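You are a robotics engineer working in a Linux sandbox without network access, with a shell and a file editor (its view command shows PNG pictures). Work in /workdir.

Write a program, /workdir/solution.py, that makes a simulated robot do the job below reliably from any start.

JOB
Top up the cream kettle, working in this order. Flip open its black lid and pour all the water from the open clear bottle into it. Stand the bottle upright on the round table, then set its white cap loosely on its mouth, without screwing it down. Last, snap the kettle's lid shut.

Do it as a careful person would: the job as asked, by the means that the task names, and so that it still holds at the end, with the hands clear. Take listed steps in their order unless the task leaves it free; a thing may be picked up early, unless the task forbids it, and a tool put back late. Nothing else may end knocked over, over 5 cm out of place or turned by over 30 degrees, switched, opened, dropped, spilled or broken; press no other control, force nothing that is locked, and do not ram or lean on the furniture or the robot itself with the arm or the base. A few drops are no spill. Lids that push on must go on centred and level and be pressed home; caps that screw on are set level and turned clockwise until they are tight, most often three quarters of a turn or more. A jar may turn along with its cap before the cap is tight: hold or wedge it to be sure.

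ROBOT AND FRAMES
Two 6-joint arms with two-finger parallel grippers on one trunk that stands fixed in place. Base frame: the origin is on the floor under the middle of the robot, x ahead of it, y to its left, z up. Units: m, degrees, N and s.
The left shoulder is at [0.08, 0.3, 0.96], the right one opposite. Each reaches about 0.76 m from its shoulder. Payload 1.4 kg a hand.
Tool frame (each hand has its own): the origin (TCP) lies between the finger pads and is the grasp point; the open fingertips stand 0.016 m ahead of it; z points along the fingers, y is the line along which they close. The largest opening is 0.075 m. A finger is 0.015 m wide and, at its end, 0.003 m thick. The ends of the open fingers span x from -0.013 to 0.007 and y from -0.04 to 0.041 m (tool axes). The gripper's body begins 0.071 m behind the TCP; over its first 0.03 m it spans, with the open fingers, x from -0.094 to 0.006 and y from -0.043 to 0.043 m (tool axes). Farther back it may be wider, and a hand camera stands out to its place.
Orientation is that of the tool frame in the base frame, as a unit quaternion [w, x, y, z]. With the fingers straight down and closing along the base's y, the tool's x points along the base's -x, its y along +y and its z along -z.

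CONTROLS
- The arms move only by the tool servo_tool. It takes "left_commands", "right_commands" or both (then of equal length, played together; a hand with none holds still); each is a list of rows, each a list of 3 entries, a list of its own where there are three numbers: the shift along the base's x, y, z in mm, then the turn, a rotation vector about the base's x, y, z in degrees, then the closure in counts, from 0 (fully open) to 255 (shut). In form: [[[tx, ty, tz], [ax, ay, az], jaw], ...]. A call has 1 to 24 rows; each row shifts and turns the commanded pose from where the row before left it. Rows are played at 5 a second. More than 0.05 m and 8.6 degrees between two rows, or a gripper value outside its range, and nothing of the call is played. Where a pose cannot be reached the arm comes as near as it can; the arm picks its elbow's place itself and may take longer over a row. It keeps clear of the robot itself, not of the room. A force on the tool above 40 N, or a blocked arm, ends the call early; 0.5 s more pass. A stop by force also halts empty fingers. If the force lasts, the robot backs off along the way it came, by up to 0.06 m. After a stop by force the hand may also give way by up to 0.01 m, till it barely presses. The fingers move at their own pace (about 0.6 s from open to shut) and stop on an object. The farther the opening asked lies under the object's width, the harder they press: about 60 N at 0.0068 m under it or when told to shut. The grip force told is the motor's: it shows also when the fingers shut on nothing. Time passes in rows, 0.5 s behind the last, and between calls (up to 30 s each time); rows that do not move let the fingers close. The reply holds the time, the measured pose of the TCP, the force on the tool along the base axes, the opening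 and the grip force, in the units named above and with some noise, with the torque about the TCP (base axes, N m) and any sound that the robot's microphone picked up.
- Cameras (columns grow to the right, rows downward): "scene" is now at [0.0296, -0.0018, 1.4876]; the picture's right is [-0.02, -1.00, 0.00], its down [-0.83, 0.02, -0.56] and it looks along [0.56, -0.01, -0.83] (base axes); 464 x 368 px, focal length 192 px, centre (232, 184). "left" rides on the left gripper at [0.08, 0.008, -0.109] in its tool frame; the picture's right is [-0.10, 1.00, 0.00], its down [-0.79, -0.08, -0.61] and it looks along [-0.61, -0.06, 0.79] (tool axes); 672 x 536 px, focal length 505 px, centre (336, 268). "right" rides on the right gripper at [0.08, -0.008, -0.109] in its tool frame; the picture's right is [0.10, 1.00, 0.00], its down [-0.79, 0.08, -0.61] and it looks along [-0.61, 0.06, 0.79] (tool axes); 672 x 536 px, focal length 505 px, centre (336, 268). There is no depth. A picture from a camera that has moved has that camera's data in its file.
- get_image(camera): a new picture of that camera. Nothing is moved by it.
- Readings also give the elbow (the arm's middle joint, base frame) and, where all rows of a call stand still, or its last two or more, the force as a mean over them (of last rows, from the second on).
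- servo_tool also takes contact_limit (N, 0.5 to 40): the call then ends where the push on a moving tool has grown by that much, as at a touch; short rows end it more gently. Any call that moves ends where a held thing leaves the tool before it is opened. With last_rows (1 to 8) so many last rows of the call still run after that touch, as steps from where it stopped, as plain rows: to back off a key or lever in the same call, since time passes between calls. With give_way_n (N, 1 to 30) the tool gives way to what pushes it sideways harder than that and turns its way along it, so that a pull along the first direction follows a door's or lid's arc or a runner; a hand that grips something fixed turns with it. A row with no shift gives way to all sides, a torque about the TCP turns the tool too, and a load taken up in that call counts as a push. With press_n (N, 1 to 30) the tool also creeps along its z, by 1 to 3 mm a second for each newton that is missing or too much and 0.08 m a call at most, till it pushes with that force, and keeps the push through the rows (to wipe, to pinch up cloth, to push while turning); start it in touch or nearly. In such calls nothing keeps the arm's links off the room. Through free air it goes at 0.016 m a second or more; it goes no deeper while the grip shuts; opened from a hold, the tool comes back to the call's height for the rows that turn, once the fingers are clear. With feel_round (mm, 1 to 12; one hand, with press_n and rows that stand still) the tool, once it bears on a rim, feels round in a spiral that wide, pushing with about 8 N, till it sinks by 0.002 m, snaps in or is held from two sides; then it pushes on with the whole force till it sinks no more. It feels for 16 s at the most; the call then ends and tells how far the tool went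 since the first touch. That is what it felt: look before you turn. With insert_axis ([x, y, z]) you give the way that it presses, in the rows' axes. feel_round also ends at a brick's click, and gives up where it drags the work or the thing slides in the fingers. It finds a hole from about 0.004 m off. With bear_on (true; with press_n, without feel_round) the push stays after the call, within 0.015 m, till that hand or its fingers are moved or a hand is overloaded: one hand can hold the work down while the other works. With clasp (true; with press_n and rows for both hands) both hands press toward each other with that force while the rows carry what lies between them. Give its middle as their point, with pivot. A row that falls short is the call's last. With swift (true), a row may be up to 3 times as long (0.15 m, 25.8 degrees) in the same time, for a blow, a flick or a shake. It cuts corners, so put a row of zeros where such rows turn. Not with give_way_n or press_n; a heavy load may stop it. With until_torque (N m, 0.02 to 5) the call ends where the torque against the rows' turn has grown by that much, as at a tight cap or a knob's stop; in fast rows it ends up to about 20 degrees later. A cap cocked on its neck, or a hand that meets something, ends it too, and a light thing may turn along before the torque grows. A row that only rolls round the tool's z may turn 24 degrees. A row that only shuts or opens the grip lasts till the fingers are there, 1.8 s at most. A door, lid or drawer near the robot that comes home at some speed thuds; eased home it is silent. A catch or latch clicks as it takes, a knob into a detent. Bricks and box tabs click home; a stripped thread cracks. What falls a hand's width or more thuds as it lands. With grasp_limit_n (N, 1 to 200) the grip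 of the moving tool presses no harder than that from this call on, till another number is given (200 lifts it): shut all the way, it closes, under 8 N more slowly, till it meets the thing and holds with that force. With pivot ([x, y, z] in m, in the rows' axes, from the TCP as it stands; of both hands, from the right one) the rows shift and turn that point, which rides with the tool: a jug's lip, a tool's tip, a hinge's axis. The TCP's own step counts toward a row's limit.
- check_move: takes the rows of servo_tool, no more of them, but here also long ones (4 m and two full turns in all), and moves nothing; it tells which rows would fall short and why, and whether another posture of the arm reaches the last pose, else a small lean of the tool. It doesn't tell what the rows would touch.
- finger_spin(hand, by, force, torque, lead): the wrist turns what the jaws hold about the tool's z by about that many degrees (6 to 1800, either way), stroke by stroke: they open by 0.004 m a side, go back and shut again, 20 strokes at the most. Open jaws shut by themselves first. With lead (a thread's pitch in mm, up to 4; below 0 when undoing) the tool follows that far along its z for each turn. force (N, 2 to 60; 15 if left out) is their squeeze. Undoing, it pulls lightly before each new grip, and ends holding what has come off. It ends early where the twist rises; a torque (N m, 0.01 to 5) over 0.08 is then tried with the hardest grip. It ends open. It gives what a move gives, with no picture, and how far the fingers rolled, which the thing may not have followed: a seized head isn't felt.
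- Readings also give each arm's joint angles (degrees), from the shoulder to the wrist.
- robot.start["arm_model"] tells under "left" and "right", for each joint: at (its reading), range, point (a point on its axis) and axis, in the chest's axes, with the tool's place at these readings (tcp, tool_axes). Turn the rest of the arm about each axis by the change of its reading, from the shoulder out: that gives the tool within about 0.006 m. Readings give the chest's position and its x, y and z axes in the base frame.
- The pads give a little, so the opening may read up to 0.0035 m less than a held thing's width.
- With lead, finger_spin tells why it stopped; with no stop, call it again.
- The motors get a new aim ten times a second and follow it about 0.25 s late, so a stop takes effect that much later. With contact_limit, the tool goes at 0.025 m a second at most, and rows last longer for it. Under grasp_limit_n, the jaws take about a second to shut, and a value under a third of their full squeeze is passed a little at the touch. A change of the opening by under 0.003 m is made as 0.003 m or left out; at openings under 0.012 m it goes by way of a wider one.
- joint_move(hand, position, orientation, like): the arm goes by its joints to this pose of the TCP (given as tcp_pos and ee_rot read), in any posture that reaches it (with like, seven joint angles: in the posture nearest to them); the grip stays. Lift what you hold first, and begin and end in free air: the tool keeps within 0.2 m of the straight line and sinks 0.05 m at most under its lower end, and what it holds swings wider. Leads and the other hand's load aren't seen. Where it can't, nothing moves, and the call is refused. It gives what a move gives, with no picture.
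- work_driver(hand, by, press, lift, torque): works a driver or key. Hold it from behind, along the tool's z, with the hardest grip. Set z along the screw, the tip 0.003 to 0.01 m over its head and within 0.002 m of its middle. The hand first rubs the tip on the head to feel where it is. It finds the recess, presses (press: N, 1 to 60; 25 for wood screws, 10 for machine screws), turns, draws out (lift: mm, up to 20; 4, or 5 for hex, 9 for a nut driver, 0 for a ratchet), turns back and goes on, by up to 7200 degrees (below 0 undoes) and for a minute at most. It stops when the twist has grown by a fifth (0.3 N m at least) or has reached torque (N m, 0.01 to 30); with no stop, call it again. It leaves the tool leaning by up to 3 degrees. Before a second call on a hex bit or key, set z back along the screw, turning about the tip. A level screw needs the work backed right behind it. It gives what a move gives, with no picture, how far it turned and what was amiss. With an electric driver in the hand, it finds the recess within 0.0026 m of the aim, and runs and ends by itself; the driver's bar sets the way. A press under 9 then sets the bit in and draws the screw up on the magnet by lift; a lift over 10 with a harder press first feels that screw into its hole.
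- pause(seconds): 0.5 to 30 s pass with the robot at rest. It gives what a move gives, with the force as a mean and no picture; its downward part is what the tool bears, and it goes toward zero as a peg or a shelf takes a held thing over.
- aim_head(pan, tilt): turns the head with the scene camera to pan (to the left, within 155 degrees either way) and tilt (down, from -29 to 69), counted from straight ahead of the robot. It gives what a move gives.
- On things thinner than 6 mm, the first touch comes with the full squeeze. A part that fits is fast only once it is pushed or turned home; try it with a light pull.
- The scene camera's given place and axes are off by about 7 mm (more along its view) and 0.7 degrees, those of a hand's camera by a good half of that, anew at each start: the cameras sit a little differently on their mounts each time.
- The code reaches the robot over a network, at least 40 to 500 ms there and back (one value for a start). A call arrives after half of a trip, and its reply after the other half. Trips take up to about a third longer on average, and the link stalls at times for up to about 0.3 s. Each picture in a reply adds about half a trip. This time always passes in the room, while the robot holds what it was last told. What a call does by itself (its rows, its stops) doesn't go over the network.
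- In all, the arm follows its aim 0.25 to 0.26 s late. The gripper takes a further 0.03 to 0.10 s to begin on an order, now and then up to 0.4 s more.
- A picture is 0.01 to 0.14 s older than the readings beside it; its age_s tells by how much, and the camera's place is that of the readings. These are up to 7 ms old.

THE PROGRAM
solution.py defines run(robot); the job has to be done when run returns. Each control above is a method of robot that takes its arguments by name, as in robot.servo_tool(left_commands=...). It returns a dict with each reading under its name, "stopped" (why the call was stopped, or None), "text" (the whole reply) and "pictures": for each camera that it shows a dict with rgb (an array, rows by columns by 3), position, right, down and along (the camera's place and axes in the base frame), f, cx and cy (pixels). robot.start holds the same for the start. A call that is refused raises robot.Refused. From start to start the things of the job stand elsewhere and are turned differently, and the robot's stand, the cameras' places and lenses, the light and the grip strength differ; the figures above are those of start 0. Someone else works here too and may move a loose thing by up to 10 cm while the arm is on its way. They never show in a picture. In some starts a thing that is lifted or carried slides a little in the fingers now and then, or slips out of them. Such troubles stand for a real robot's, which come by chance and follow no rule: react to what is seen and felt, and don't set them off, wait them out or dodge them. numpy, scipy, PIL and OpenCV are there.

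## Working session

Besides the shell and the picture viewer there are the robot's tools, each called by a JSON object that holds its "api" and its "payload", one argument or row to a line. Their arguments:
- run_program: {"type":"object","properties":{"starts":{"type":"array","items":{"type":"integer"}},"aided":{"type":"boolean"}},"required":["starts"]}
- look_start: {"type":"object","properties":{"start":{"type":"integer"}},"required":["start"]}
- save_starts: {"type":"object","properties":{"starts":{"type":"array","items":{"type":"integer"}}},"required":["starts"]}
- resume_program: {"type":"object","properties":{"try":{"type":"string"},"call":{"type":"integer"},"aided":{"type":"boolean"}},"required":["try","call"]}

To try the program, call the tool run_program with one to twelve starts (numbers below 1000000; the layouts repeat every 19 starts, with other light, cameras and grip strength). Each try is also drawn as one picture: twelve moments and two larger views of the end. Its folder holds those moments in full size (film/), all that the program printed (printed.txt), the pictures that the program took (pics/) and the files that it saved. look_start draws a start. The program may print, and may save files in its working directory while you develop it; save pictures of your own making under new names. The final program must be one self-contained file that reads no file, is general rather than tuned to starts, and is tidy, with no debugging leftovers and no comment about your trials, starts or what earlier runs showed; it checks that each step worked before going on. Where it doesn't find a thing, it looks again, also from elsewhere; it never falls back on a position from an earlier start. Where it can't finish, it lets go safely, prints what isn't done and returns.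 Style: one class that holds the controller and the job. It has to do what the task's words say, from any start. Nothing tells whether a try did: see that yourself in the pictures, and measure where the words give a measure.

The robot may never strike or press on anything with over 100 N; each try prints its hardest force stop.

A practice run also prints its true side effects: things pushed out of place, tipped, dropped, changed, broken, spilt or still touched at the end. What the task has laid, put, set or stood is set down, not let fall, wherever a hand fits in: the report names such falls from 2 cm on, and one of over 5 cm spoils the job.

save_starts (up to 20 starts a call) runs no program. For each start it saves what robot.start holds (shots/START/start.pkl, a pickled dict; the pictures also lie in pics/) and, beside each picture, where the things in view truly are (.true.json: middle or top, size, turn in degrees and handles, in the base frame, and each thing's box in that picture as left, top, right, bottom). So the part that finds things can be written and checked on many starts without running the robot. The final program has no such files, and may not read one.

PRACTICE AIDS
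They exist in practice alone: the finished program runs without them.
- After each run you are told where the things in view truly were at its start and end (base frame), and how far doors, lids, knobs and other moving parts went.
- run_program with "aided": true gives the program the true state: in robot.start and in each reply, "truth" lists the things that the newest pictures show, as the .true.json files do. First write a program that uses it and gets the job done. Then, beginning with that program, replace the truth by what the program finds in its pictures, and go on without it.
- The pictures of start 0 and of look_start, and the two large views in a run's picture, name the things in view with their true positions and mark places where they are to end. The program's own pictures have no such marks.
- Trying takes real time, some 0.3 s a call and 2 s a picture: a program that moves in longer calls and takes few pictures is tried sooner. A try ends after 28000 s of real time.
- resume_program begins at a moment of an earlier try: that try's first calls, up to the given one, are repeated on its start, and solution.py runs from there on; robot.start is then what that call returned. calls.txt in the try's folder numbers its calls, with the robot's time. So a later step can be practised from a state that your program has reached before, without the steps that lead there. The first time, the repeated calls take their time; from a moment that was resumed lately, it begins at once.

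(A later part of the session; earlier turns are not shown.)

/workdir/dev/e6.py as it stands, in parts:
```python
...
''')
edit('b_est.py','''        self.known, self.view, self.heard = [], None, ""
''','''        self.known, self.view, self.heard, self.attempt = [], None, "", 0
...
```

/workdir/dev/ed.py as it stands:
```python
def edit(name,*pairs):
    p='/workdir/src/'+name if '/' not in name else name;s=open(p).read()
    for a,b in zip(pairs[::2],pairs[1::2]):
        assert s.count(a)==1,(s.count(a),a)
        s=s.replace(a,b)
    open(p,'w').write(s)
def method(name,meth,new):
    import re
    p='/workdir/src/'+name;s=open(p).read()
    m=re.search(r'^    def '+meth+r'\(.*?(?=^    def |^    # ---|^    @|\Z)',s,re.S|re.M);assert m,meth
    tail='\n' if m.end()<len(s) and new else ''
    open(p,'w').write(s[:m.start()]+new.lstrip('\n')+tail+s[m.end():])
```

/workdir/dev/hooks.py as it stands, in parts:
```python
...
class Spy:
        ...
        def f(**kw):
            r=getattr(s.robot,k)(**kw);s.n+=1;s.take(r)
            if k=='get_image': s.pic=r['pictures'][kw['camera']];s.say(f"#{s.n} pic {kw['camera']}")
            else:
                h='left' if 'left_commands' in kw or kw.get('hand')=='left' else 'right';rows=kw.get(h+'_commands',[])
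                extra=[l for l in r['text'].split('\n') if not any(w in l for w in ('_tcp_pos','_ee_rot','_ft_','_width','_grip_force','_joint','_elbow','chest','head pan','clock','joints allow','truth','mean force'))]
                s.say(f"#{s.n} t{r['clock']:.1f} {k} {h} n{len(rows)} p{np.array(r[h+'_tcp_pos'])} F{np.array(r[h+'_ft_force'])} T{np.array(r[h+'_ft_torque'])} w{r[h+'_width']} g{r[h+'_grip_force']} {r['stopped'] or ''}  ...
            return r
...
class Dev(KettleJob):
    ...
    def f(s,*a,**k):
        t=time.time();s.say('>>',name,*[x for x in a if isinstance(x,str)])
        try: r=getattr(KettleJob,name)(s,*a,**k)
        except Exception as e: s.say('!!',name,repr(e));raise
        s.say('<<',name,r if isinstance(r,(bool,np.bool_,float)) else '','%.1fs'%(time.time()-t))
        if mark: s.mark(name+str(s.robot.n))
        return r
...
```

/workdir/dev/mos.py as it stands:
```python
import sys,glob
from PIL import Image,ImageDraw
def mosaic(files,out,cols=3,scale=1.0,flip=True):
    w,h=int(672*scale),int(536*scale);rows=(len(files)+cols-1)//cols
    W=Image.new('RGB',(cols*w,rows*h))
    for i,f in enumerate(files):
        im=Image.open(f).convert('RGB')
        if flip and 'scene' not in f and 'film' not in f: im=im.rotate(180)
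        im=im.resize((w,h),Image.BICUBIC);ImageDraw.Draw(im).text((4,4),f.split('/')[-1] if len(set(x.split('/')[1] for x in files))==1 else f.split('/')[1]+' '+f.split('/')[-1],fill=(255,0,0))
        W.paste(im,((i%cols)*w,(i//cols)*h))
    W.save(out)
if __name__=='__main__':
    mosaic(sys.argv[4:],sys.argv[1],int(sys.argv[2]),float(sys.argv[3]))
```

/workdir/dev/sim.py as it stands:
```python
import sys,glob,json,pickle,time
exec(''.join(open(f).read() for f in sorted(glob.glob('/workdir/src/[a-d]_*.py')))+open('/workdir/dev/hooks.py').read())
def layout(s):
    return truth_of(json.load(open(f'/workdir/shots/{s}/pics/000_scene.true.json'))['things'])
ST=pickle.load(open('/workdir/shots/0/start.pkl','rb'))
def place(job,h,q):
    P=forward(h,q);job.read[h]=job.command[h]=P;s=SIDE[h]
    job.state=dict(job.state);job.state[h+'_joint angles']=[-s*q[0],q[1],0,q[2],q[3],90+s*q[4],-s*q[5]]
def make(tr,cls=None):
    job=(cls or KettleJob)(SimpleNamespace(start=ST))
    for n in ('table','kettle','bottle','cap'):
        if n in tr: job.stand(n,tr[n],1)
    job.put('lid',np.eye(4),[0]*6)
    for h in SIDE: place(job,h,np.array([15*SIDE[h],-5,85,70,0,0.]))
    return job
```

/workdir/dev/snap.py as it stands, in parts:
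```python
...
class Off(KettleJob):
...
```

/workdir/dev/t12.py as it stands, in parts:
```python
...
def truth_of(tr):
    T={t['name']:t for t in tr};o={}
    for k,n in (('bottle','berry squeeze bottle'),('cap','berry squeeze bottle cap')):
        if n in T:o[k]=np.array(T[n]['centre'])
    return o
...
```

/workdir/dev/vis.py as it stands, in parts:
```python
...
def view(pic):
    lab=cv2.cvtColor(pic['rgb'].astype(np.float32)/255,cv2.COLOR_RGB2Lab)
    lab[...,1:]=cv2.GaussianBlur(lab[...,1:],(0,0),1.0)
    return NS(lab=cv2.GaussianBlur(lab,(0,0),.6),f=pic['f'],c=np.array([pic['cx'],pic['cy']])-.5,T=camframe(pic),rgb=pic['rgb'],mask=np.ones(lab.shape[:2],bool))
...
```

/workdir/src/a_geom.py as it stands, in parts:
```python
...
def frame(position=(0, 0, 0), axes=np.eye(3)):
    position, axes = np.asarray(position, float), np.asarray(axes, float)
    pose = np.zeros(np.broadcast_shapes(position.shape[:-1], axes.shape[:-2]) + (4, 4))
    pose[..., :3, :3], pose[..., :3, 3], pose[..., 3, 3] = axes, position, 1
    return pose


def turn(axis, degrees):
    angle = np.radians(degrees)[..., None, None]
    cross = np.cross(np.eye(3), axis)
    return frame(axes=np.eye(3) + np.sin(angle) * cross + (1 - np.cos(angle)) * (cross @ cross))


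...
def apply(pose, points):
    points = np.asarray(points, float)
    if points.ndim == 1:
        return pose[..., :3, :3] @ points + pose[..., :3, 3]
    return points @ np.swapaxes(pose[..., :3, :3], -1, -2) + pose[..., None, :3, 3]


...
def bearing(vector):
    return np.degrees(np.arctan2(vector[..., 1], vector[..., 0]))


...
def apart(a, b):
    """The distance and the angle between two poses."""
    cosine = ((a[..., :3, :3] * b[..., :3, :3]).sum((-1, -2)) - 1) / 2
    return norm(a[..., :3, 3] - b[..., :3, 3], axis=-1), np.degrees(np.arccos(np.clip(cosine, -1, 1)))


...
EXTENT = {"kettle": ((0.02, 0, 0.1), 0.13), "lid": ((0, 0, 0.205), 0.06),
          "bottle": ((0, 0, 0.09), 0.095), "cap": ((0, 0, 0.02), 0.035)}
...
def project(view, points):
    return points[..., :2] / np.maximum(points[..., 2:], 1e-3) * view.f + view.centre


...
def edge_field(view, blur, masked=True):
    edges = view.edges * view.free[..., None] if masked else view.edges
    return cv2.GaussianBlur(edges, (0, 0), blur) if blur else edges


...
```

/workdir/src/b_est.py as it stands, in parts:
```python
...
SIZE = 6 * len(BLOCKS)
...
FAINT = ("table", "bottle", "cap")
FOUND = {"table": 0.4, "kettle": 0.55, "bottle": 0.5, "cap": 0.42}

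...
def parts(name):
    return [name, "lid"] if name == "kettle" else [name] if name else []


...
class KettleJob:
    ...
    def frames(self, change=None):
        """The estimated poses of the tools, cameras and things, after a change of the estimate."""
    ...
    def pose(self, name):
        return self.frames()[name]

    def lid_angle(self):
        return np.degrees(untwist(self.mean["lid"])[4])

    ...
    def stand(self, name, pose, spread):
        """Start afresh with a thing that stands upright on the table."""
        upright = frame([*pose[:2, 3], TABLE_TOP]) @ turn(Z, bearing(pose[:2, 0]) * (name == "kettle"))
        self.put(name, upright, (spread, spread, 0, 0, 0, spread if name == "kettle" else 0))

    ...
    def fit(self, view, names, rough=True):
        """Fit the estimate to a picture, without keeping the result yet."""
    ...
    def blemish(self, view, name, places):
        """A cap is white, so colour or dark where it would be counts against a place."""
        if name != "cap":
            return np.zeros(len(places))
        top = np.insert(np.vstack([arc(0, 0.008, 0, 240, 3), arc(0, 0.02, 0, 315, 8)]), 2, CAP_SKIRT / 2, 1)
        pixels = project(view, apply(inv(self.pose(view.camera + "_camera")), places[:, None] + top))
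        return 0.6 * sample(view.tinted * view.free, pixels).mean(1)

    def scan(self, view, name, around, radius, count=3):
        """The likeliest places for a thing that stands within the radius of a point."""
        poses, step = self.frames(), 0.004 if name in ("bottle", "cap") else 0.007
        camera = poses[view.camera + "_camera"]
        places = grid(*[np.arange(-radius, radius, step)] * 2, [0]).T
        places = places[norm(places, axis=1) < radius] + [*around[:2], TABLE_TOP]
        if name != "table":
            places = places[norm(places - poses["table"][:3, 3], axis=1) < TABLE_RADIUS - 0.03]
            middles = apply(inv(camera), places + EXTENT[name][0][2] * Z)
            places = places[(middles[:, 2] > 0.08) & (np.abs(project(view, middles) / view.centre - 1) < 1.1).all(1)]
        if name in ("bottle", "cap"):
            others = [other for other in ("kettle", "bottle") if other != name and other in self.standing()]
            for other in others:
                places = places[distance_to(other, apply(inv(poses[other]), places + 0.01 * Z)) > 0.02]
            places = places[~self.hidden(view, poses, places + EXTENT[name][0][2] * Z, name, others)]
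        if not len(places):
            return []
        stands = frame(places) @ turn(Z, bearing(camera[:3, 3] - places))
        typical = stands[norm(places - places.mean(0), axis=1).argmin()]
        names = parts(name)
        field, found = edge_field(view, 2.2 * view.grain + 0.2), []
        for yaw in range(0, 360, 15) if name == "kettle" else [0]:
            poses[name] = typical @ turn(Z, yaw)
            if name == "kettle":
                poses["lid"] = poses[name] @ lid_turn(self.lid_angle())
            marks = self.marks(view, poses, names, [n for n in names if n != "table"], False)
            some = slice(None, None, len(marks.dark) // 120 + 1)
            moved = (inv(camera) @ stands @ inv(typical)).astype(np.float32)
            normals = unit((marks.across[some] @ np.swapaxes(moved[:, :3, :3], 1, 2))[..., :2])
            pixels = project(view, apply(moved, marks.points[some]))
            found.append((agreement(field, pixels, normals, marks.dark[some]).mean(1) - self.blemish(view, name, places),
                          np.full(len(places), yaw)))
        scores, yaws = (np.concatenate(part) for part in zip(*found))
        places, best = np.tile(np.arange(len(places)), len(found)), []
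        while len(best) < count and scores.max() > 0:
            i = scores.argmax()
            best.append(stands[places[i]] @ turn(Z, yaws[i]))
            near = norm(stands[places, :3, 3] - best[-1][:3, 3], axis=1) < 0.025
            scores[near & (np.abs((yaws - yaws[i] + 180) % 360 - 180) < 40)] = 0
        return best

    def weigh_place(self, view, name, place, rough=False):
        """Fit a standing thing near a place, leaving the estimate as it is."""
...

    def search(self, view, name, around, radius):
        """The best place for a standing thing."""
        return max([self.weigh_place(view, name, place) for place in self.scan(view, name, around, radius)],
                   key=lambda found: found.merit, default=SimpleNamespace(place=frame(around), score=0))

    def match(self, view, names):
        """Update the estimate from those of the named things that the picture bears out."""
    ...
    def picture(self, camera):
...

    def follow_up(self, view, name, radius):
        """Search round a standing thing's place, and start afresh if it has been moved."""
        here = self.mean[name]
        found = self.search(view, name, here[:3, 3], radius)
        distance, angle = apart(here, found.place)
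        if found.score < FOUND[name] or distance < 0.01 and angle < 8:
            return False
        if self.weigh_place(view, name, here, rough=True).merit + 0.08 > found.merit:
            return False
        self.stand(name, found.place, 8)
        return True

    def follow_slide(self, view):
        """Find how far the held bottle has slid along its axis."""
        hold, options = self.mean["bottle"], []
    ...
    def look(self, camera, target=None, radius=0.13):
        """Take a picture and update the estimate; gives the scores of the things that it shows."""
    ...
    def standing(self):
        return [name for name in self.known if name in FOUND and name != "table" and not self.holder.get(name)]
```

View /tmp/m.png

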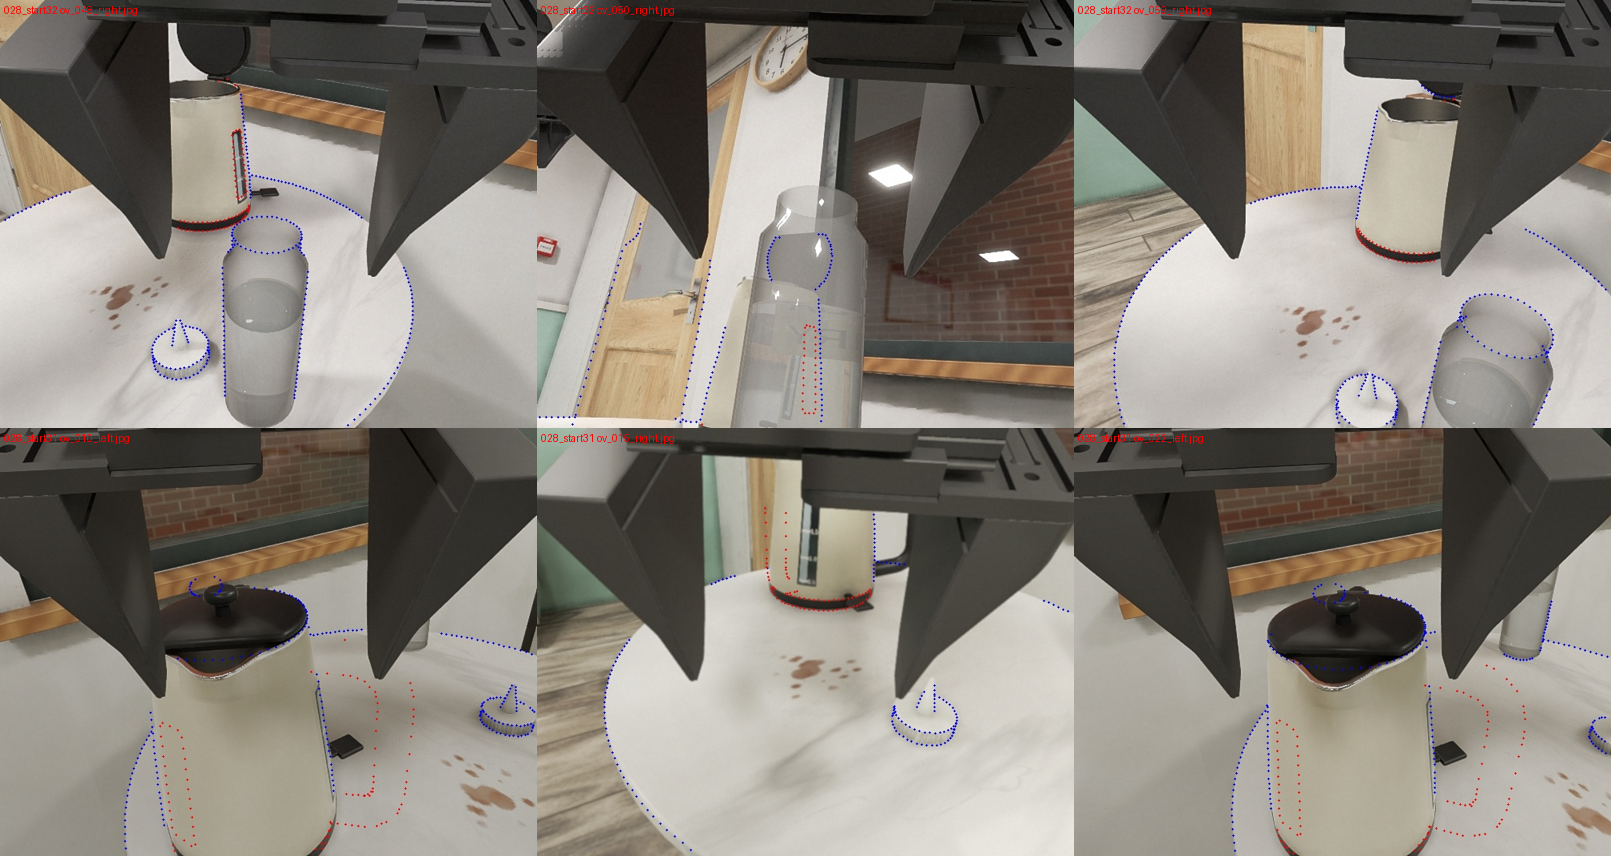

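```bash
cd /workdir/dev; cat > t13.py <<'E'
from snap import *
j=Off('/workdir/runs/028_start32/snap_050.pkl');v=j.picture(j.cam);print(j.match(v,[n for n in j.known if n!='bottle']))
h=j.mean['bottle'];print('here',j.weigh_place(v,'bottle',h,True))
for p in j.scan(v,'bottle',h[:3,3],.13): w=j.weigh_place(v,'bottle',p);print(w.place[:2,3],w.score)
for n in ('008','010','012','015','022'):
    j=Off('/workdir/runs/028_start31/snap_%s.pkl'%n);v=j.picture(j.cam);tr=truth_of(j.truth)
    if n=='008':
        j.known=[];f=j.search(v,'table',(.6,0,0),.3);j.stand('table',f.place,15);h=j.mean['table'];r=.3
    else:
        print(j.match(v,[n for n in j.known if n not in('kettle','lid')]));h=j.mean['kettle'];r=.13
        w=j.weigh_place(v,'kettle',h,True);print(n,'here',w.place[:2,3],bearing(w.place[:2,0]),w.score,w.merit)
    for p in j.scan(v,'kettle',h[:3,3],r,6): w=j.weigh_place(v,'kettle',p);print('  ',w.place[:2,3],round(bearing(p[:2,0])),round(bearing(w.place[:2,0])),'%.2f %.2f'%(w.score,w.merit))
    t=frame(h[:3,3] if n!='008' else tr['kettle'][:3,3])@turn(Z,-34);w=j.weigh_place(v,'kettle',t,True);print('   true',w.place[:2,3],round(bearing(w.place[:2,0])),'%.2f %.2f'%(w.score,w.merit))
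    if n=='008': cv2.imwrite('/tmp/m.png',cv2.resize(np.array(j.pic['rgb'],np.uint8)[60:260,100:340,::-1],None,fx=4,fy=4,interpolation=cv2.INTER_CUBIC))
E
python3 t13.py
```

```text
{'table': np.float64(0.9036309753814343), 'kettle': np.float64(0.8323433570525189)}
here namespace(place=array([[ 1.   ,  0.   ,  0.   ,  0.437],
       [ 0.   ,  1.   ,  0.   , -0.25 ],
       [ 0.   ,  0.   ,  1.   ,  0.72 ],
       [ 0.   ,  0.   ,  0.   ,  1.   ]]), score=np.float64(0.6212249977802691), merit=np.float64(0.6212249977802691))
[ 0.397 -0.165] 0.4033608963263294
[ 0.437 -0.25 ] 0.6289059446394826
[ 0.407 -0.134] 0.7560191551406211
   [0.603 0.171] -148 -149 0.68 0.34
   [0.601 0.171] 32 31 0.65 0.26
   [0.602 0.171] 167 170 0.61 0.26
   [0.602 0.171] -28 -34 0.74 0.46
   [0.602 0.17 ] 107 106 0.50 0.16
   [0.603 0.171] -103 -103 0.54 0.22
   true [0.602 0.171] -35 0.74 0.46
{'table': np.float64(0.6888106586205066), 'cap': np.float64(0.6538483822195498)}
010 here [0.601 0.175] -150.58835120904536 0.24537119792300785 -0.13322734131136996
   [0.601 0.175] -161 -161 0.26 -0.11
   [0.602 0.175] -101 -102 0.25 -0.13
   [0.601 0.176] -26 -27 0.51 0.11
   [0.602 0.175] 139 138 0.31 -0.04
   [0.602 0.175] 64 62 0.13 -0.22
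   [0.623 0.162] -162 -163 0.16 -0.24
   true [0.601 0.175] -33 0.49 0.10
{'table': np.float64(0.7805144699574883), 'bottle': np.float64(0.8484407276284383), 'cap': np.float64(0.6481501634897323)}
012 here [0.603 0.173] -147.05652730381064 0.32771708049937065 -0.03015621772418502
   [0.603 0.172] -38 -35 0.55 0.18
   [0.603 0.172] 7 4 0.49 0.12
   [0.603 0.172] 142 142 0.36 0.01
   [0.603 0.172] 67 67 0.41 0.07
   [0.603 0.172] -83 -83 0.37 0.02
   [0.626 0.149] -23 -22 0.16 -0.20
   true [0.603 0.173] -34 0.56 0.19
{'table': np.float64(0.7835156048424676), 'cap': np.float64(0.5031779712680005)}
015 here [0.6   0.177] -161.76652437830947 0.7146230569235758 0.2746827028824271
   [0.6   0.177] 87 87 0.87 0.31
   [0.6   0.177] 42 42 0.77 0.29
   [0.6   0.177] -32 -35 0.87 0.40
   [0.6   0.177] 162 162 0.64 0.23
   [0.6   0.177] -123 -124 0.74 0.29
   [0.574 0.187] 90 90 0.29 -0.04
   true [0.6   0.177] -35 0.88 0.41
{'table': np.float64(0.7462899170406925), 'bottle': np.float64(0.9308973164348224), 'cap': np.float64(0.6172476194721488)}
022 here [0.6   0.177] -154.1274535560615 0.2769051703055438 -0.10135816384297926
   [0.599 0.178] -28 -32 0.54 0.18
   [0.599 0.179] 152 152 0.35 0.00
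   [0.599 0.179] -73 -72 0.37 0.02
   [0.617 0.168] -29 -26 0.23 -0.13
   [0.599 0.178] -163 -165 0.30 -0.06
   [0.598 0.178] 17 18 0.34 -0.01
   true [0.6   0.177] -33 0.57 0.21
```

View /tmp/m.png

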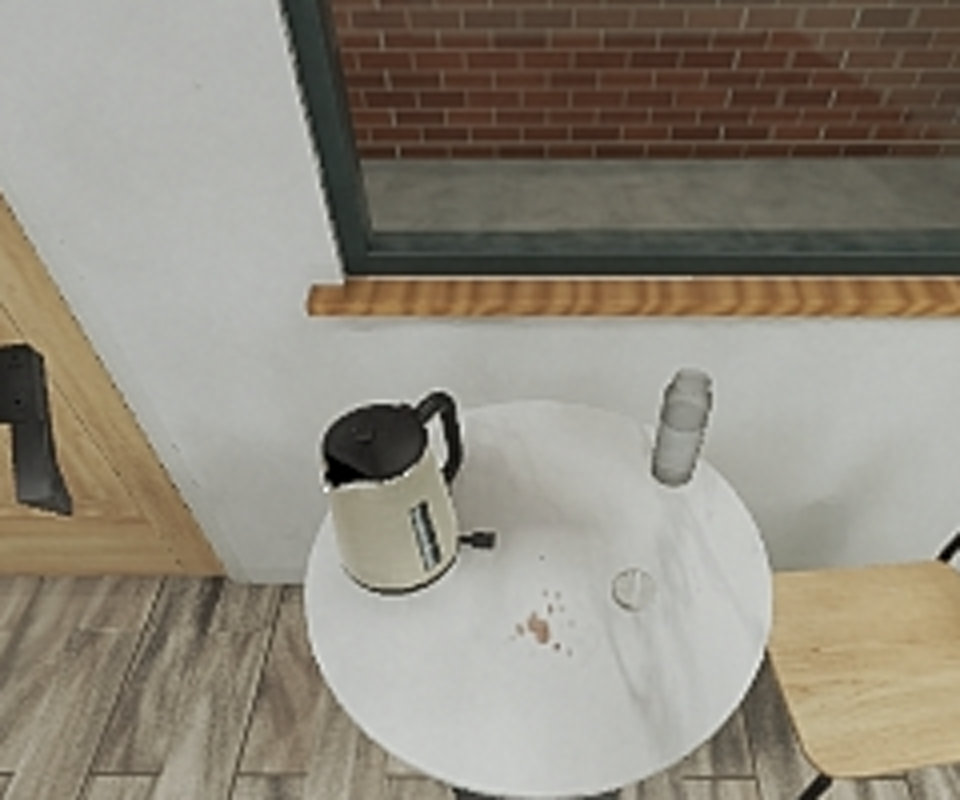

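```bash
cd /workdir/dev; cp -r ../src ../src_ok028; python3 - <<'E'
from ed import *
edit('b_est.py','def scan(self, view, name, around, radius, count=3):','def scan(self, view, name, around, radius):',
'while len(best) < count and scores.max() > 0:','while len(best) < (7 if name == "kettle" else 3) and scores.max() > 0:',
'"kettle": 0.55, "bottle"','"kettle": 0.52, "bottle"')
method('b_est.py','weigh_place','''
    def rate(self, view, name, rough):
        """Where a standing thing fits a picture best within its doubt, and how well."""
        names = parts(name)
        fitted = self.fit(view, names, rough)
        place = self.frames(fitted.change)[name]
        score = sum(fitted.scores[n] * fitted.counts[n] for n in names) / max(sum(fitted.counts.values()), 40)
        score -= self.blemish(view, name, place[None, :3, 3])[0]
        return SimpleNamespace(place=place, score=score, merit=fitted.support / 150 if name == "kettle" else score)

    def rate_place(self, view, name, place):
        """Rate a standing thing near another place, leaving the estimate as it is."""
        before = dict(self.mean), self.cov, self.known
        self.cov, self.known = np.zeros((SIZE, SIZE)), list(dict.fromkeys(self.known + parts(name)))
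        self.stand(name, place, 6)
        rating = self.rate(view, name, rough=False)
        self.mean, self.cov, self.known = before
        return rating
''')
edit('b_est.py','[self.weigh_place(view, name, place) for place','[self.rate_place(view, name, place) for place')
method('b_est.py','follow_up','''
    def follow_up(self, view, name, radius):
        """Search round a standing thing's place, and start afresh if it has been moved or turned."""
        here = self.rate(view, name, rough=True)
        borne_out = here.score > FOUND[name]
        if borne_out and name != "kettle":
            return False
        found = self.search(view, name, here.place[:3, 3], radius)
        distance, angle = apart(here.place, found.place)
        if found.score < FOUND[name] or found.merit < here.merit + 0.08 or borne_out and distance < 0.01 and angle < 8:
            return False
        self.stand(name, found.place, 8)
        return True
''')
E
cat > replay.py <<'E'
"""replay.py MODE part nparts runs...: MODE plain = as recorded; move = target's estimate displaced"""
from snap import *
import re,ast
mode,part,n=sys.argv[1],int(sys.argv[2]),int(sys.argv[3])
jobs=[]
for pat in sys.argv[4:]:
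  for d in sorted(glob.glob('/workdir/runs/'+pat)):
    L=open(d+'/trace.txt').read().split('\n')
    for a,b in zip(L,L[1:]):
        m=re.match(r'#(\d+) pic',a);k=re.match(r'\s+look (\w+) (\(.*?\))',b)
        if m and k: jobs.append((d+'/snap_%03d.pkl'%int(m[1]),k[1],ast.literal_eval(k[2]),b))
rng=np.random.default_rng(part)
for f,cam,args,line in jobs[part::n]:
    j=Off(f);tr=truth_of(j.truth);t=args[0] if args else None;b=j.frames();t0=time.time()
    if mode=='plain':
        r=j.look(cam,*args);P=j.frames()
        big=[f'{n} jump {apart(b[n],P[n])[0]*1000:.0f}/{apart(b[n],P[n])[1]:.0f} err {(P[n][:2,3]-tr[n][:2,3])*1000} {apart(P[n],tr[n])[1]*(n=="kettle"):.0f}' for n in j.standing() if n in tr and (apart(b[n],P[n])[0]>.008 or apart(b[n],P[n])[1]>4)]
        was=(t+':') in line.split('|')[0] if t else True
        if big or t and (t in r)!=was: print(f[14:],cam,args,'was',was,'now',t in r,{k:round(float(v),2) for k,v in r.items()},big,flush=True)
    elif t in j.standing() and (t+':') in line.split('|')[0] and rng.uniform()<float(mode):
        d=rng.choice([.008,.012,.018,.03,.06,.1]);a=rng.uniform(0,6.28);y=rng.choice([0,0,20,-20])*(t=='kettle')
        j.mean[t]=frame([d*np.cos(a),d*np.sin(a),0])@j.mean[t]@turn(Z,y)
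        r=j.look(cam,*args);e=apart(j.pose(t),b[t])
        print('ok ' if e[0]<.007 and (t!='kettle' or e[1]<8) else 'WRONG' if t in r or t=='kettle' and 'lid' in r else 'unseen',f[14:],cam,args,'d',d,y,'left %.0f/%.0f'%(e[0]*1000,e[1]*(t=='kettle')),{k:round(float(v),2) for k,v in r.items()},flush=True)
E
cat > moved.py <<'E'
from snap import *
for d in sorted(glob.glob('/workdir/runs/02[348]_*')+glob.glob('/workdir/runs/0[3-9]*')):
    last={};out=[]
    for f in sorted(glob.glob(d+'/snap_*.pkl')):
        j=Off(f);tr=truth_of(j.truth)
        for n in ('kettle','bottle','cap'):
            if j.holder.get(n): last.pop(n,None)
            elif n in tr:
                if n in last and norm(last[n]-tr[n][:3,3])>.012: out.append((f[-7:-4],n,((tr[n][:3,3]-last[n])*1000).round()))
                last[n]=tr[n][:3,3]
    print(d[14:],out)
E
python3 moved.py
export OMP_NUM_THREADS=1; (python3 replay.py plain 0 2 '028_*' '024_*' > /tmp/p0.txt 2>&1 &); (python3 replay.py plain 1 2 '028_*' '024_*' > /tmp/p1.txt 2>&1 &) ; sleep 420; cat /tmp/p0.txt /tmp/p1.txt; pgrep -f replay.py
```

```text
023_start0 []
023_start14 []
023_start3 []
023_start5 []
024_start1 []
024_start10 []
024_start2 []
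024_start4 []
024_start6 []
024_start7 []
024_start8 []
024_start9 []
028_start20 []
028_start21 []
028_start27 []
028_start30 []
028_start31 []
028_start32 []
028_start34 []
028_start35 []
028_start36 []
028_start37 []
028_start31/snap_022.pkl left ('kettle', 0.13) was False now True {'table': 0.75, 'bottle': 0.93, 'cap': 0.62, 'kettle': 0.48, 'lid': 0.82} ['kettle jump 1/116 err [ 1.919 -5.823] 0']
028_start31/snap_084.pkl right ('bottle', 0.597) was True now True {'table': 0.47, 'bottle': 0.78} ['bottle jump 19/0 err [ -7.239 -12.49 ] 0']
028_start32/snap_013.pkl right ('bottle', 0.597) was True now True {'table': 0.72, 'kettle': 0.84, 'cap': 0.64, 'lid': 0.76, 'bottle': 0.75} ['bottle jump 12/0 err [7.331 5.887] 0']
028_start32/snap_018.pkl right ('kettle', 0.13) was True now True {'table': 0.61, 'kettle': 0.7, 'lid': 0.78} ['bottle jump 8/0 err [17.59   6.996] 0']
028_start32/snap_059.pkl right ('bottle', 0.597) was True now True {'table': 0.8, 'kettle': 0.93, 'cap': 0.78, 'bottle': 0.66} ['bottle jump 123/0 err [20.562  8.999] 0']
028_start34/snap_012.pkl left ('bottle', 0.597) was True now True {'table': 0.83, 'kettle': 0.79, 'bottle': 0.77} ['bottle jump 44/0 err [0.019 4.856] 0']
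024_start10/snap_010.pkl left ('kettle', 0.597) was True now True {'table': 0.73, 'bottle': 0.91, 'kettle': 0.68, 'lid': 0.73} ['kettle jump 1/32 err [-2.952  5.789] 1']
028_start31/snap_015.pkl right ('kettle', 0.597) was True now True {'table': 0.78, 'cap': 0.5, 'kettle': 0.88} ['kettle jump 4/114 err [ 0.45  -5.313] 1']
028_start31/snap_024.pkl left ('kettle', 0.13) was True now True {'table': 0.7, 'kettle': 0.86, 'lid': 0.67} ['kettle jump 1/114 err [ 2.047 -5.714] 2']
028_start32/snap_010.pkl left ('kettle', 0.597) was True now True {'table': 0.5, 'kettle': 0.67, 'lid': 0.66} ['kettle jump 11/1 err [4.273 3.175] 1', 'cap jump 8/0 err [1.665 6.977] 0']
024_start1/snap_109.pkl right ('cap',) was False now True {'table': 0.72, 'kettle': 1.09, 'bottle': 0.78, 'cap': 0.53} []
024_start4/snap_010.pkl left ('kettle', 0.597) was True now True {'table': 0.9, 'bottle': 0.68, 'cap': 0.6, 'kettle': 0.72, 'lid': 0.67} ['kettle jump 11/1 err [ 0.605 -3.114] 1', 'cap jump 9/0 err [ 4.659 -2.84 ] 0']
024_start8/snap_012.pkl left ('bottle', 0.597) was True now True {'table': 0.85, 'kettle': 0.73, 'cap': 0.58, 'bottle': 0.78} ['bottle jump 37/0 err [-7.586 -2.74 ] 0']
```

```bash
cd /workdir/dev; export OMP_NUM_THREADS=1; (python3 replay.py 0.6 0 2 '028_*' '024_*' > /tmp/p0.txt 2>&1 &); (python3 replay.py 0.6 1 2 '028_*' '024_*' > /tmp/p1.txt 2>&1 &) ; sleep 20; while pgrep -f replay.py >/dev/null && [ $SECONDS -lt 560 ]; do sleep 5; done; cat /tmp/p0.txt /tmp/p1.txt | cut -d' ' -f1 | sort | uniq -c; grep -hv "^ok" /tmp/p0.txt /tmp/p1.txt | sort | cut -c1-200
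```

```text
      2 WRONG
     27 ok
     20 unseen
WRONG 028_start30/snap_010.pkl left ('kettle', 0.597) d 0.03 0 left 10/5 {'table': 0.69, 'lid': 0.71}
WRONG 028_start30/snap_017.pkl right ('kettle', 0.13) d 0.008 0 left 9/0 {'table': 0.81, 'kettle': 0.57, 'lid': 0.78}
unseen 028_start20/snap_041.pkl right ('bottle',) d 0.03 0 left 30/0 {}
unseen 028_start20/snap_120.pkl right ('bottle',) d 0.1 0 left 100/0 {'table': 0.7, 'cap': 0.52}
unseen 028_start20/snap_124.pkl right ('bottle',) d 0.018 0 left 18/0 {'table': 0.72, 'cap': 0.55}
unseen 028_start20/snap_146.pkl left ('kettle', 0.13) d 0.008 -20 left 8/20 {'table': 0.63, 'bottle': 0.64, 'cap': 0.45}
unseen 028_start20/snap_153.pkl left ('kettle', 0.13) d 0.018 0 left 18/0 {'table': 0.75, 'bottle': 0.92, 'cap': 0.43}
unseen 028_start21/snap_126.pkl right ('bottle',) d 0.1 0 left 100/0 {'table': 0.89, 'kettle': 0.48, 'cap': 0.54, 'lid': 0.8}
unseen 028_start21/snap_130.pkl right ('bottle',) d 0.06 0 left 60/0 {'table': 0.89, 'cap': 0.56, 'lid': 0.82}
unseen 028_start21/snap_157.pkl left ('kettle', 0.13) d 0.018 20 left 18/20 {'table': 0.48, 'cap': 0.64}
unseen 028_start27/snap_020.pkl left ('kettle',) d 0.03 0 left 30/0 {}
unseen 028_start27/snap_038.pkl left ('bottle',) d 0.06 0 left 60/0 {'kettle': 0.98}
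unseen 028_start27/snap_117.pkl right ('bottle',) d 0.03 0 left 30/0 {'table': 0.91, 'kettle': 0.77, 'cap': 0.6, 'lid': 0.52}
unseen 028_start27/snap_120.pkl right ('bottle',) d 0.03 0 left 30/0 {'table': 0.94, 'kettle': 0.85, 'cap': 0.61}
unseen 028_start27/snap_156.pkl right ('bottle',) d 0.1 0 left 100/0 {'table': 0.87, 'kettle': 0.83, 'cap': 0.67, 'lid': 0.67}
unseen 028_start27/snap_160.pkl right ('bottle',) d 0.018 0 left 18/0 {'table': 0.9, 'kettle': 0.86, 'cap': 0.69, 'lid': 0.71}
unseen 028_start27/snap_162.pkl left ('bottle', 0.13) d 0.1 0 left 100/0 {'table': 0.72, 'kettle': 0.79, 'cap': 0.7, 'lid': 0.88}
unseen 028_start30/snap_030.pkl right ('kettle', 0.13) d 0.018 -20 left 18/20 {'table': 0.81}
unseen 028_start30/snap_149.pkl right ('bottle',) d 0.008 0 left 8/0 {'table': 0.92, 'kettle': 0.79, 'cap': 0.64, 'lid': 0.77}
unseen 028_start30/snap_153.pkl right ('bottle',) d 0.06 0 left 60/0 {'table': 0.92, 'kettle': 0.77, 'cap': 0.64, 'lid': 0.66}
unseen 028_start30/snap_179.pkl right ('kettle', 0.13) d 0.03 0 left 30/0 {'table': 0.81}
unseen 028_start30/snap_186.pkl right ('kettle', 0.13) d 0.008 -20 left 8/20 {'table': 0.79}
```

```bash
cd /workdir/dev; pgrep -f replay.py; wc -l /tmp/p0.txt /tmp/p1.txt; tail -n 3 /tmp/p0.txt /tmp/p1.txt | cut -c1-200; cat > t13.py <<'E'
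from snap import *
ims=[]
for f,t,d,y in (('028_start20/snap_146','kettle',.008,-20),('028_start20/snap_153','kettle',.018,0),('028_start30/snap_030','kettle',.018,-20),('028_start30/snap_179','kettle',.03,0),('028_start20/snap_124','bottle',.018,0),('028_start27/snap_162','bottle',.1,0)):
    j=Off('/workdir/runs/'+f+'.pkl');v=j.picture(j.cam);h=j.mean[t]
    print(f,j.lid_angle(),j.match(v,[n for n in j.known if n not in parts(t)]))
    w=j.rate_place(v,t,j.mean[t]);print(' true',w.place[:2,3],bearing(w.place[:2,0]),w.score,w.merit)
    for p in j.scan(v,t,h[:3,3]+[d,0,0],.13): w=j.rate_place(v,t,p);print('  ',p[:2,3],w.place[:2,3],round(bearing(p[:2,0])),round(bearing(w.place[:2,0])),'%.2f %.2f'%(w.score,w.merit))
E
python3 t13.py; cd ..; python3 dev/mos.py /tmp/m.png 3 0.8 runs/028_start20/ov_146*  runs/028_start20/ov_153* runs/028_start30/ov_030* runs/028_start30/ov_179* runs/028_start20/ov_124* runs/028_start27/ov_162*
```

```text
6370
6372
  39 /tmp/p0.txt
  40 /tmp/p1.txt
  79 total
==> /tmp/p0.txt <==
unseen 028_start32/snap_143.pkl right ('bottle',) d 0.03 0 left 30/0 {'table': 0.81, 'kettle': 0.78, 'cap': 0.62}
WRONG 028_start32/snap_177.pkl left ('kettle', 0.13) d 0.008 0 left 8/0 {'table': 0.44, 'kettle': 0.55}
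unseen 028_start34/snap_017.pkl right ('kettle', 0.13) d 0.1 20 left 100/20 {'table': 0.57, 'bottle': 0.51}

==> /tmp/p1.txt <==
ok  028_start32/snap_056.pkl left ('kettle', 0.597) d 0.012 0 left 2/1 {'table': 0.44, 'kettle': 0.69, 'lid': 0.6}
WRONG 028_start32/snap_066.pkl left ('bottle',) d 0.1 0 left 100/0 {'bottle': 0.38}
ok  028_start32/snap_083.pkl scene ('kettle',) d 0.008 -20 left 3/1 {'table': 0.88, 'bottle': 0.45, 'kettle': 0.75, 'lid': 0.88}
028_start20/snap_146 82.00000000000001 {'table': np.float64(0.730256668167105), 'bottle': np.float64(0.7941672055677985), 'cap': np.float64(0.44187140443604483)}
 true [0.55  0.069] 74.85546064683163 0.7276561350893928 0.3524790594167666
   [0.548 0.071] [0.549 0.072] 128 127 0.35 0.00
   [0.541 0.071] [0.541 0.072] 66 67 0.31 -0.04
   [0.597 0.113] [0.596 0.114] -173 -172 0.14 -0.21
   [0.555 0.064] [0.551 0.068] -22 -23 0.26 -0.08
   [0.534 0.099] [0.533 0.1  ] -36 -36 0.19 -0.12
   [ 0.597 -0.013] [ 0.598 -0.015] 141 140 0.13 -0.33
   [0.583 0.015] [0.581 0.016] -69 -67 0.12 -0.32
028_start20/snap_153 82.00000000000001 {'table': np.float64(0.6586573673587472), 'bottle': np.float64(0.9207630523036486), 'cap': np.float64(0.42740383582642005)}
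 true [0.55  0.069] 74.10140707076002 0.43346629670272047 0.08457918065875686
   [0.558 0.065] [0.556 0.066] -164 -163 0.25 -0.10
   [0.558 0.065] [0.555 0.065] 151 150 0.37 0.01
   [0.558 0.065] [0.555 0.065] 91 90 0.25 -0.10
   [0.558 0.065] [0.552 0.067] -14 -14 0.30 -0.05
   [0.656 0.121] [0.656 0.12 ] -148 -148 0.08 -0.41
   [0.558 0.065] [0.554 0.066] -59 -59 0.31 -0.04
   [0.586 0.065] [0.583 0.065] 93 93 0.20 -0.14
028_start30/snap_030 82.00000000000001 {'table': np.float64(0.7848955613789822)}
 true [0.607 0.048] -66.10963953958489 0.7022027770835835 0.41325125844473803
   [0.615 0.051] [0.608 0.048] -70 -67 0.70 0.40
   [0.706 0.03 ] [0.703 0.031] 24 22 0.16 -0.17
   [0.587 0.037] [0.589 0.039] -54 -55 0.35 -0.00
   [0.72  0.009] [0.719 0.008] 50 50 0.21 -0.12
   [0.601 0.044] [0.605 0.047] 50 50 0.27 -0.07
   [0.72  0.009] [0.719 0.008] 5 5 0.18 -0.15
   [0.678 0.023] [0.677 0.022] 115 114 0.13 -0.27
028_start30/snap_179 82.00000000000001 {'table': np.float64(0.8827307051317891)}
 true [0.607 0.047] -66.8967483280913 0.6732523065497108 0.3318723680577031
   [0.604 0.043] [0.603 0.041] -58 -57 0.32 -0.03
   [0.604 0.043] [0.604 0.043] -148 -147 0.24 -0.11
   [0.681 0.155] [0.681 0.155] -130 -129 0.14 -0.32
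   [0.681 0.155] [0.68  0.155] 65 64 0.15 -0.24
   [0.66  0.127] [0.66  0.126] -146 -145 0.14 -0.35
   [0.611 0.029] [0.61  0.027] 74 74 0.23 -0.10
   [0.618 0.064] [0.618 0.064] -117 -116 0.21 -0.16
028_start20/snap_124 82.00000000000001 {'table': np.float64(0.717341756992292), 'cap': np.float64(0.548874664209408)}
 true [ 0.599 -0.169] 0.0 0.5818621794360795 0.5818621794360795
   [ 0.711 -0.147] [ 0.708 -0.148] -166 0 0.23 0.23
   [ 0.719 -0.171] [ 0.717 -0.172] -172 0 -0.01 -0.01
   [ 0.731 -0.111] [ 0.731 -0.111] -159 0 0.12 0.12
028_start27/snap_162 82.00000000000001 {'table': np.float64(0.8613129098658358), 'kettle': np.float64(0.6893894602537034), 'cap': np.float64(0.7003931567781371), 'lid': np.float64(0.867731471767724)}
 true [0.416 0.084] 0.0 0.6865367220869024 0.6865367220869024
   [0.627 0.028] [0.632 0.024] 143 0 0.34 0.34
   [0.535 0.024] [0.537 0.02 ] 134 0 0.26 0.26
   [0.523 0.052] [0.523 0.054] 135 0 0.28 0.28
```

View /tmp/m.png

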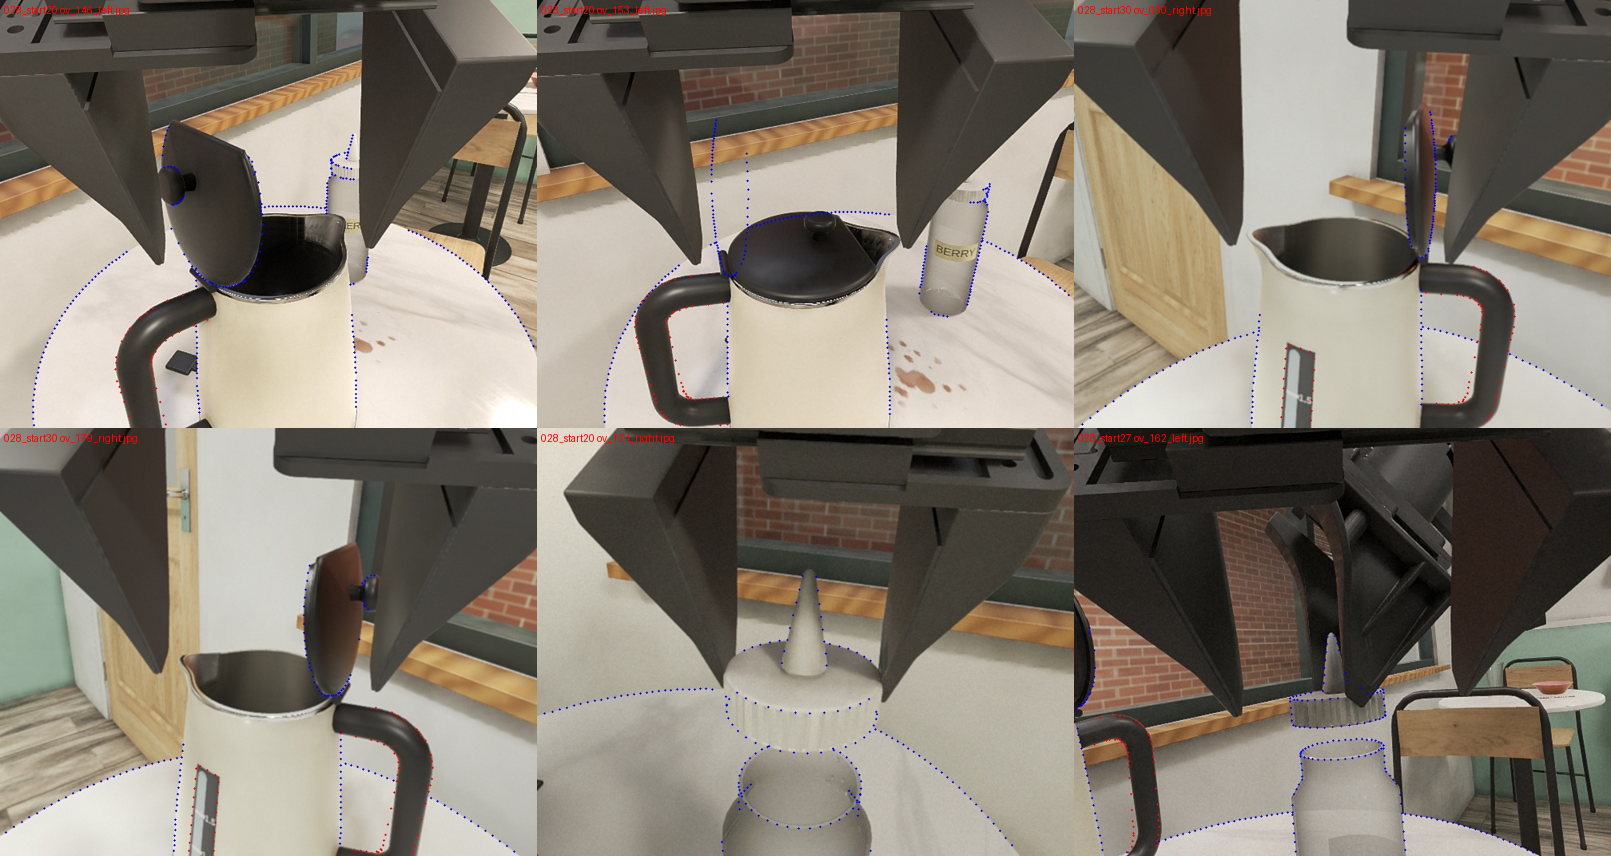

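```bash
cd /workdir/dev; pkill -f replay.py; python3 - <<'E'
from ed import *
edit('b_est.py','def rate_place(self, view, name, place):','def rate_place(self, view, name, place, rough):',
'rating = self.rate(view, name, rough=False)','rating = self.rate(view, name, rough)',
'def search(self, view, name, around, radius):','def search(self, view, name, around, radius, rough=False):',
'[self.rate_place(view, name, place) for place','[self.rate_place(view, name, place, rough) for place',
'found = self.search(view, name, here.place[:3, 3], radius)','found = self.search(view, name, here.place[:3, 3], radius, rough=not borne_out)',
'''            middles = apply(inv(camera), places + EXTENT[name][0][2] * Z)
            places = places[(middles[:, 2] > 0.08) & (np.abs(project(view, middles) / view.centre - 1) < 1.1).all(1)]
''','''            axes = apply(inv(camera), places[:, None] + EXTENT[name][0][2] * np.array([[1], [2]]) * Z)
            places = places[((axes[..., 2] > 0.08) & (np.abs(project(view, axes) / view.centre - 1) < 1).all(-1)).any(1)]
''',
'field, found = edge_field(view, 2.2 * view.grain + 0.2), []','field, found = edge_field(view, max(0.4 * step * view.f / norm(typical[:3, 3] - camera[:3, 3]), 1.1)), []')
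E
cat > t14.py <<'E'
from snap import *
import re,ast
part=int(sys.argv[1]);jobs=[]
for d in sorted(glob.glob('/workdir/runs/028_*')):
    L=open(d+'/trace.txt').read().split('\n')
    for a,b in zip(L,L[1:]):
        m=re.match(r'#(\d+) pic',a);k=re.match(r'\s+look (\w+) (\(.*?\))',b)
        if m and k: jobs.append((d+'/snap_%03d.pkl'%int(m[1]),k[1],ast.literal_eval(k[2]),b))
rng=np.random.default_rng(5);rng.shuffle(jobs);rng=np.random.default_rng(part);c=0
for f,cam,args,line in jobs[part::2]:
    j=Off(f);t=args[0];b=j.frames()
    if t not in j.standing() or (t+':') not in line.split('|')[0]: continue
    if j.truth and [x for x in j.truth if x['name']=='kettle lid' and abs(x['now']-j.lid_angle())>10]: continue
    d=rng.choice([.012,.018,.03,.06,.1]);a=rng.uniform(0,6.28);y=rng.choice([0,0,20,-20])*(t=='kettle')
    j.mean[t]=frame([d*np.cos(a),d*np.sin(a),0])@j.mean[t]@turn(Z,y);t0=time.process_time()
    r=j.look(cam,*args);e=apart(j.pose(t),b[t])
    print('ok ' if e[0]<.008 and (t!='kettle' or e[1]<8) else 'WRONG' if t in r or t=='kettle' and 'lid' in r else 'unseen',t,len(args),f[14:],cam,'d',d,y,'left %.0f/%.0f'%(e[0]*1000,e[1]*(t=='kettle')),{k:round(float(v),2) for k,v in r.items()},'%.1fs'%(time.process_time()-t0),flush=True)
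    c+=1
    if c>=int(sys.argv[2]): break
E
export OMP_NUM_THREADS=1; python3 t14.py 0 50 > /tmp/p0.txt 2>&1 & python3 t14.py 1 50 > /tmp/p1.txt 2>&1; wait;  cat /tmp/p0.txt /tmp/p1.txt | awk '{print $1,$2,$3}' | sort | uniq -c; grep -hv "^ok" /tmp/p0.txt /tmp/p1.txt | sort | cut -c1-200; grep -h "^ok  kettle" /tmp/p0.txt | head -5
```

```text
      1 WRONG bottle 1
      2 WRONG bottle 2
      1 WRONG cap 2
      1 WRONG kettle 2
     21 ok bottle 1
     16 ok bottle 2
     14 ok cap 1
     11 ok cap 2
      6 ok kettle 1
     23 ok kettle 2
      2 unseen bottle 1
      1 unseen kettle 1
      1 unseen kettle 2
WRONG bottle 1 028_start32/snap_050.pkl right d 0.018 0 left 85/0 {'table': 0.9, 'kettle': 0.83, 'bottle': 0.83} 0.7s
WRONG bottle 2 028_start32/snap_013.pkl right d 0.018 0 left 14/0 {'table': 0.72, 'kettle': 0.83, 'cap': 0.61, 'lid': 0.75, 'bottle': 0.75} 0.9s
WRONG bottle 2 028_start37/snap_108.pkl right d 0.03 0 left 9/0 {'table': 0.83, 'kettle': 0.81, 'cap': 0.52, 'bottle': 0.76} 0.4s
WRONG cap 2 028_start21/snap_110.pkl right d 0.012 0 left 10/0 {'table': 0.81, 'cap': 0.52} 0.4s
WRONG kettle 2 028_start31/snap_015.pkl right d 0.012 0 left 2/113 {'table': 0.7, 'cap': 0.49, 'kettle': 0.87} 2.1s
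unseen bottle 1 028_start20/snap_127.pkl right d 0.012 0 left 12/0 {'table': 0.67, 'cap': 0.66} 0.6s
unseen bottle 1 028_start35/snap_048.pkl left d 0.06 0 left 60/0 {'kettle': 0.72} 0.6s
unseen kettle 1 028_start27/snap_020.pkl left d 0.03 -20 left 30/20 {} 1.4s
unseen kettle 2 028_start30/snap_010.pkl left d 0.1 20 left 96/20 {'table': 0.5} 2.7s
ok  kettle 2 028_start36/snap_199.pkl left d 0.012 -20 left 1/0 {'table': 0.79, 'bottle': 0.93, 'kettle': 0.77, 'lid': 0.71} 1.8s
ok  kettle 1 028_start31/snap_107.pkl scene d 0.018 20 left 0/0 {'table': 0.73, 'kettle': 0.95, 'lid': 0.72} 1.0s
ok  kettle 2 028_start36/snap_052.pkl left d 0.1 0 left 1/1 {'table': 0.46, 'cap': 0.49, 'kettle': 0.73, 'lid': 0.75} 2.3s
ok  kettle 2 028_start34/snap_017.pkl right d 0.06 0 left 2/1 {'table': 0.59, 'bottle': 0.53, 'kettle': 0.68, 'lid': 0.68} 1.6s
ok  kettle 1 028_start37/snap_056.pkl scene d 0.03 -20 left 1/1 {'table': 0.82, 'bottle': 0.63, 'kettle': 0.84, 'lid': 0.67} 1.0s
```

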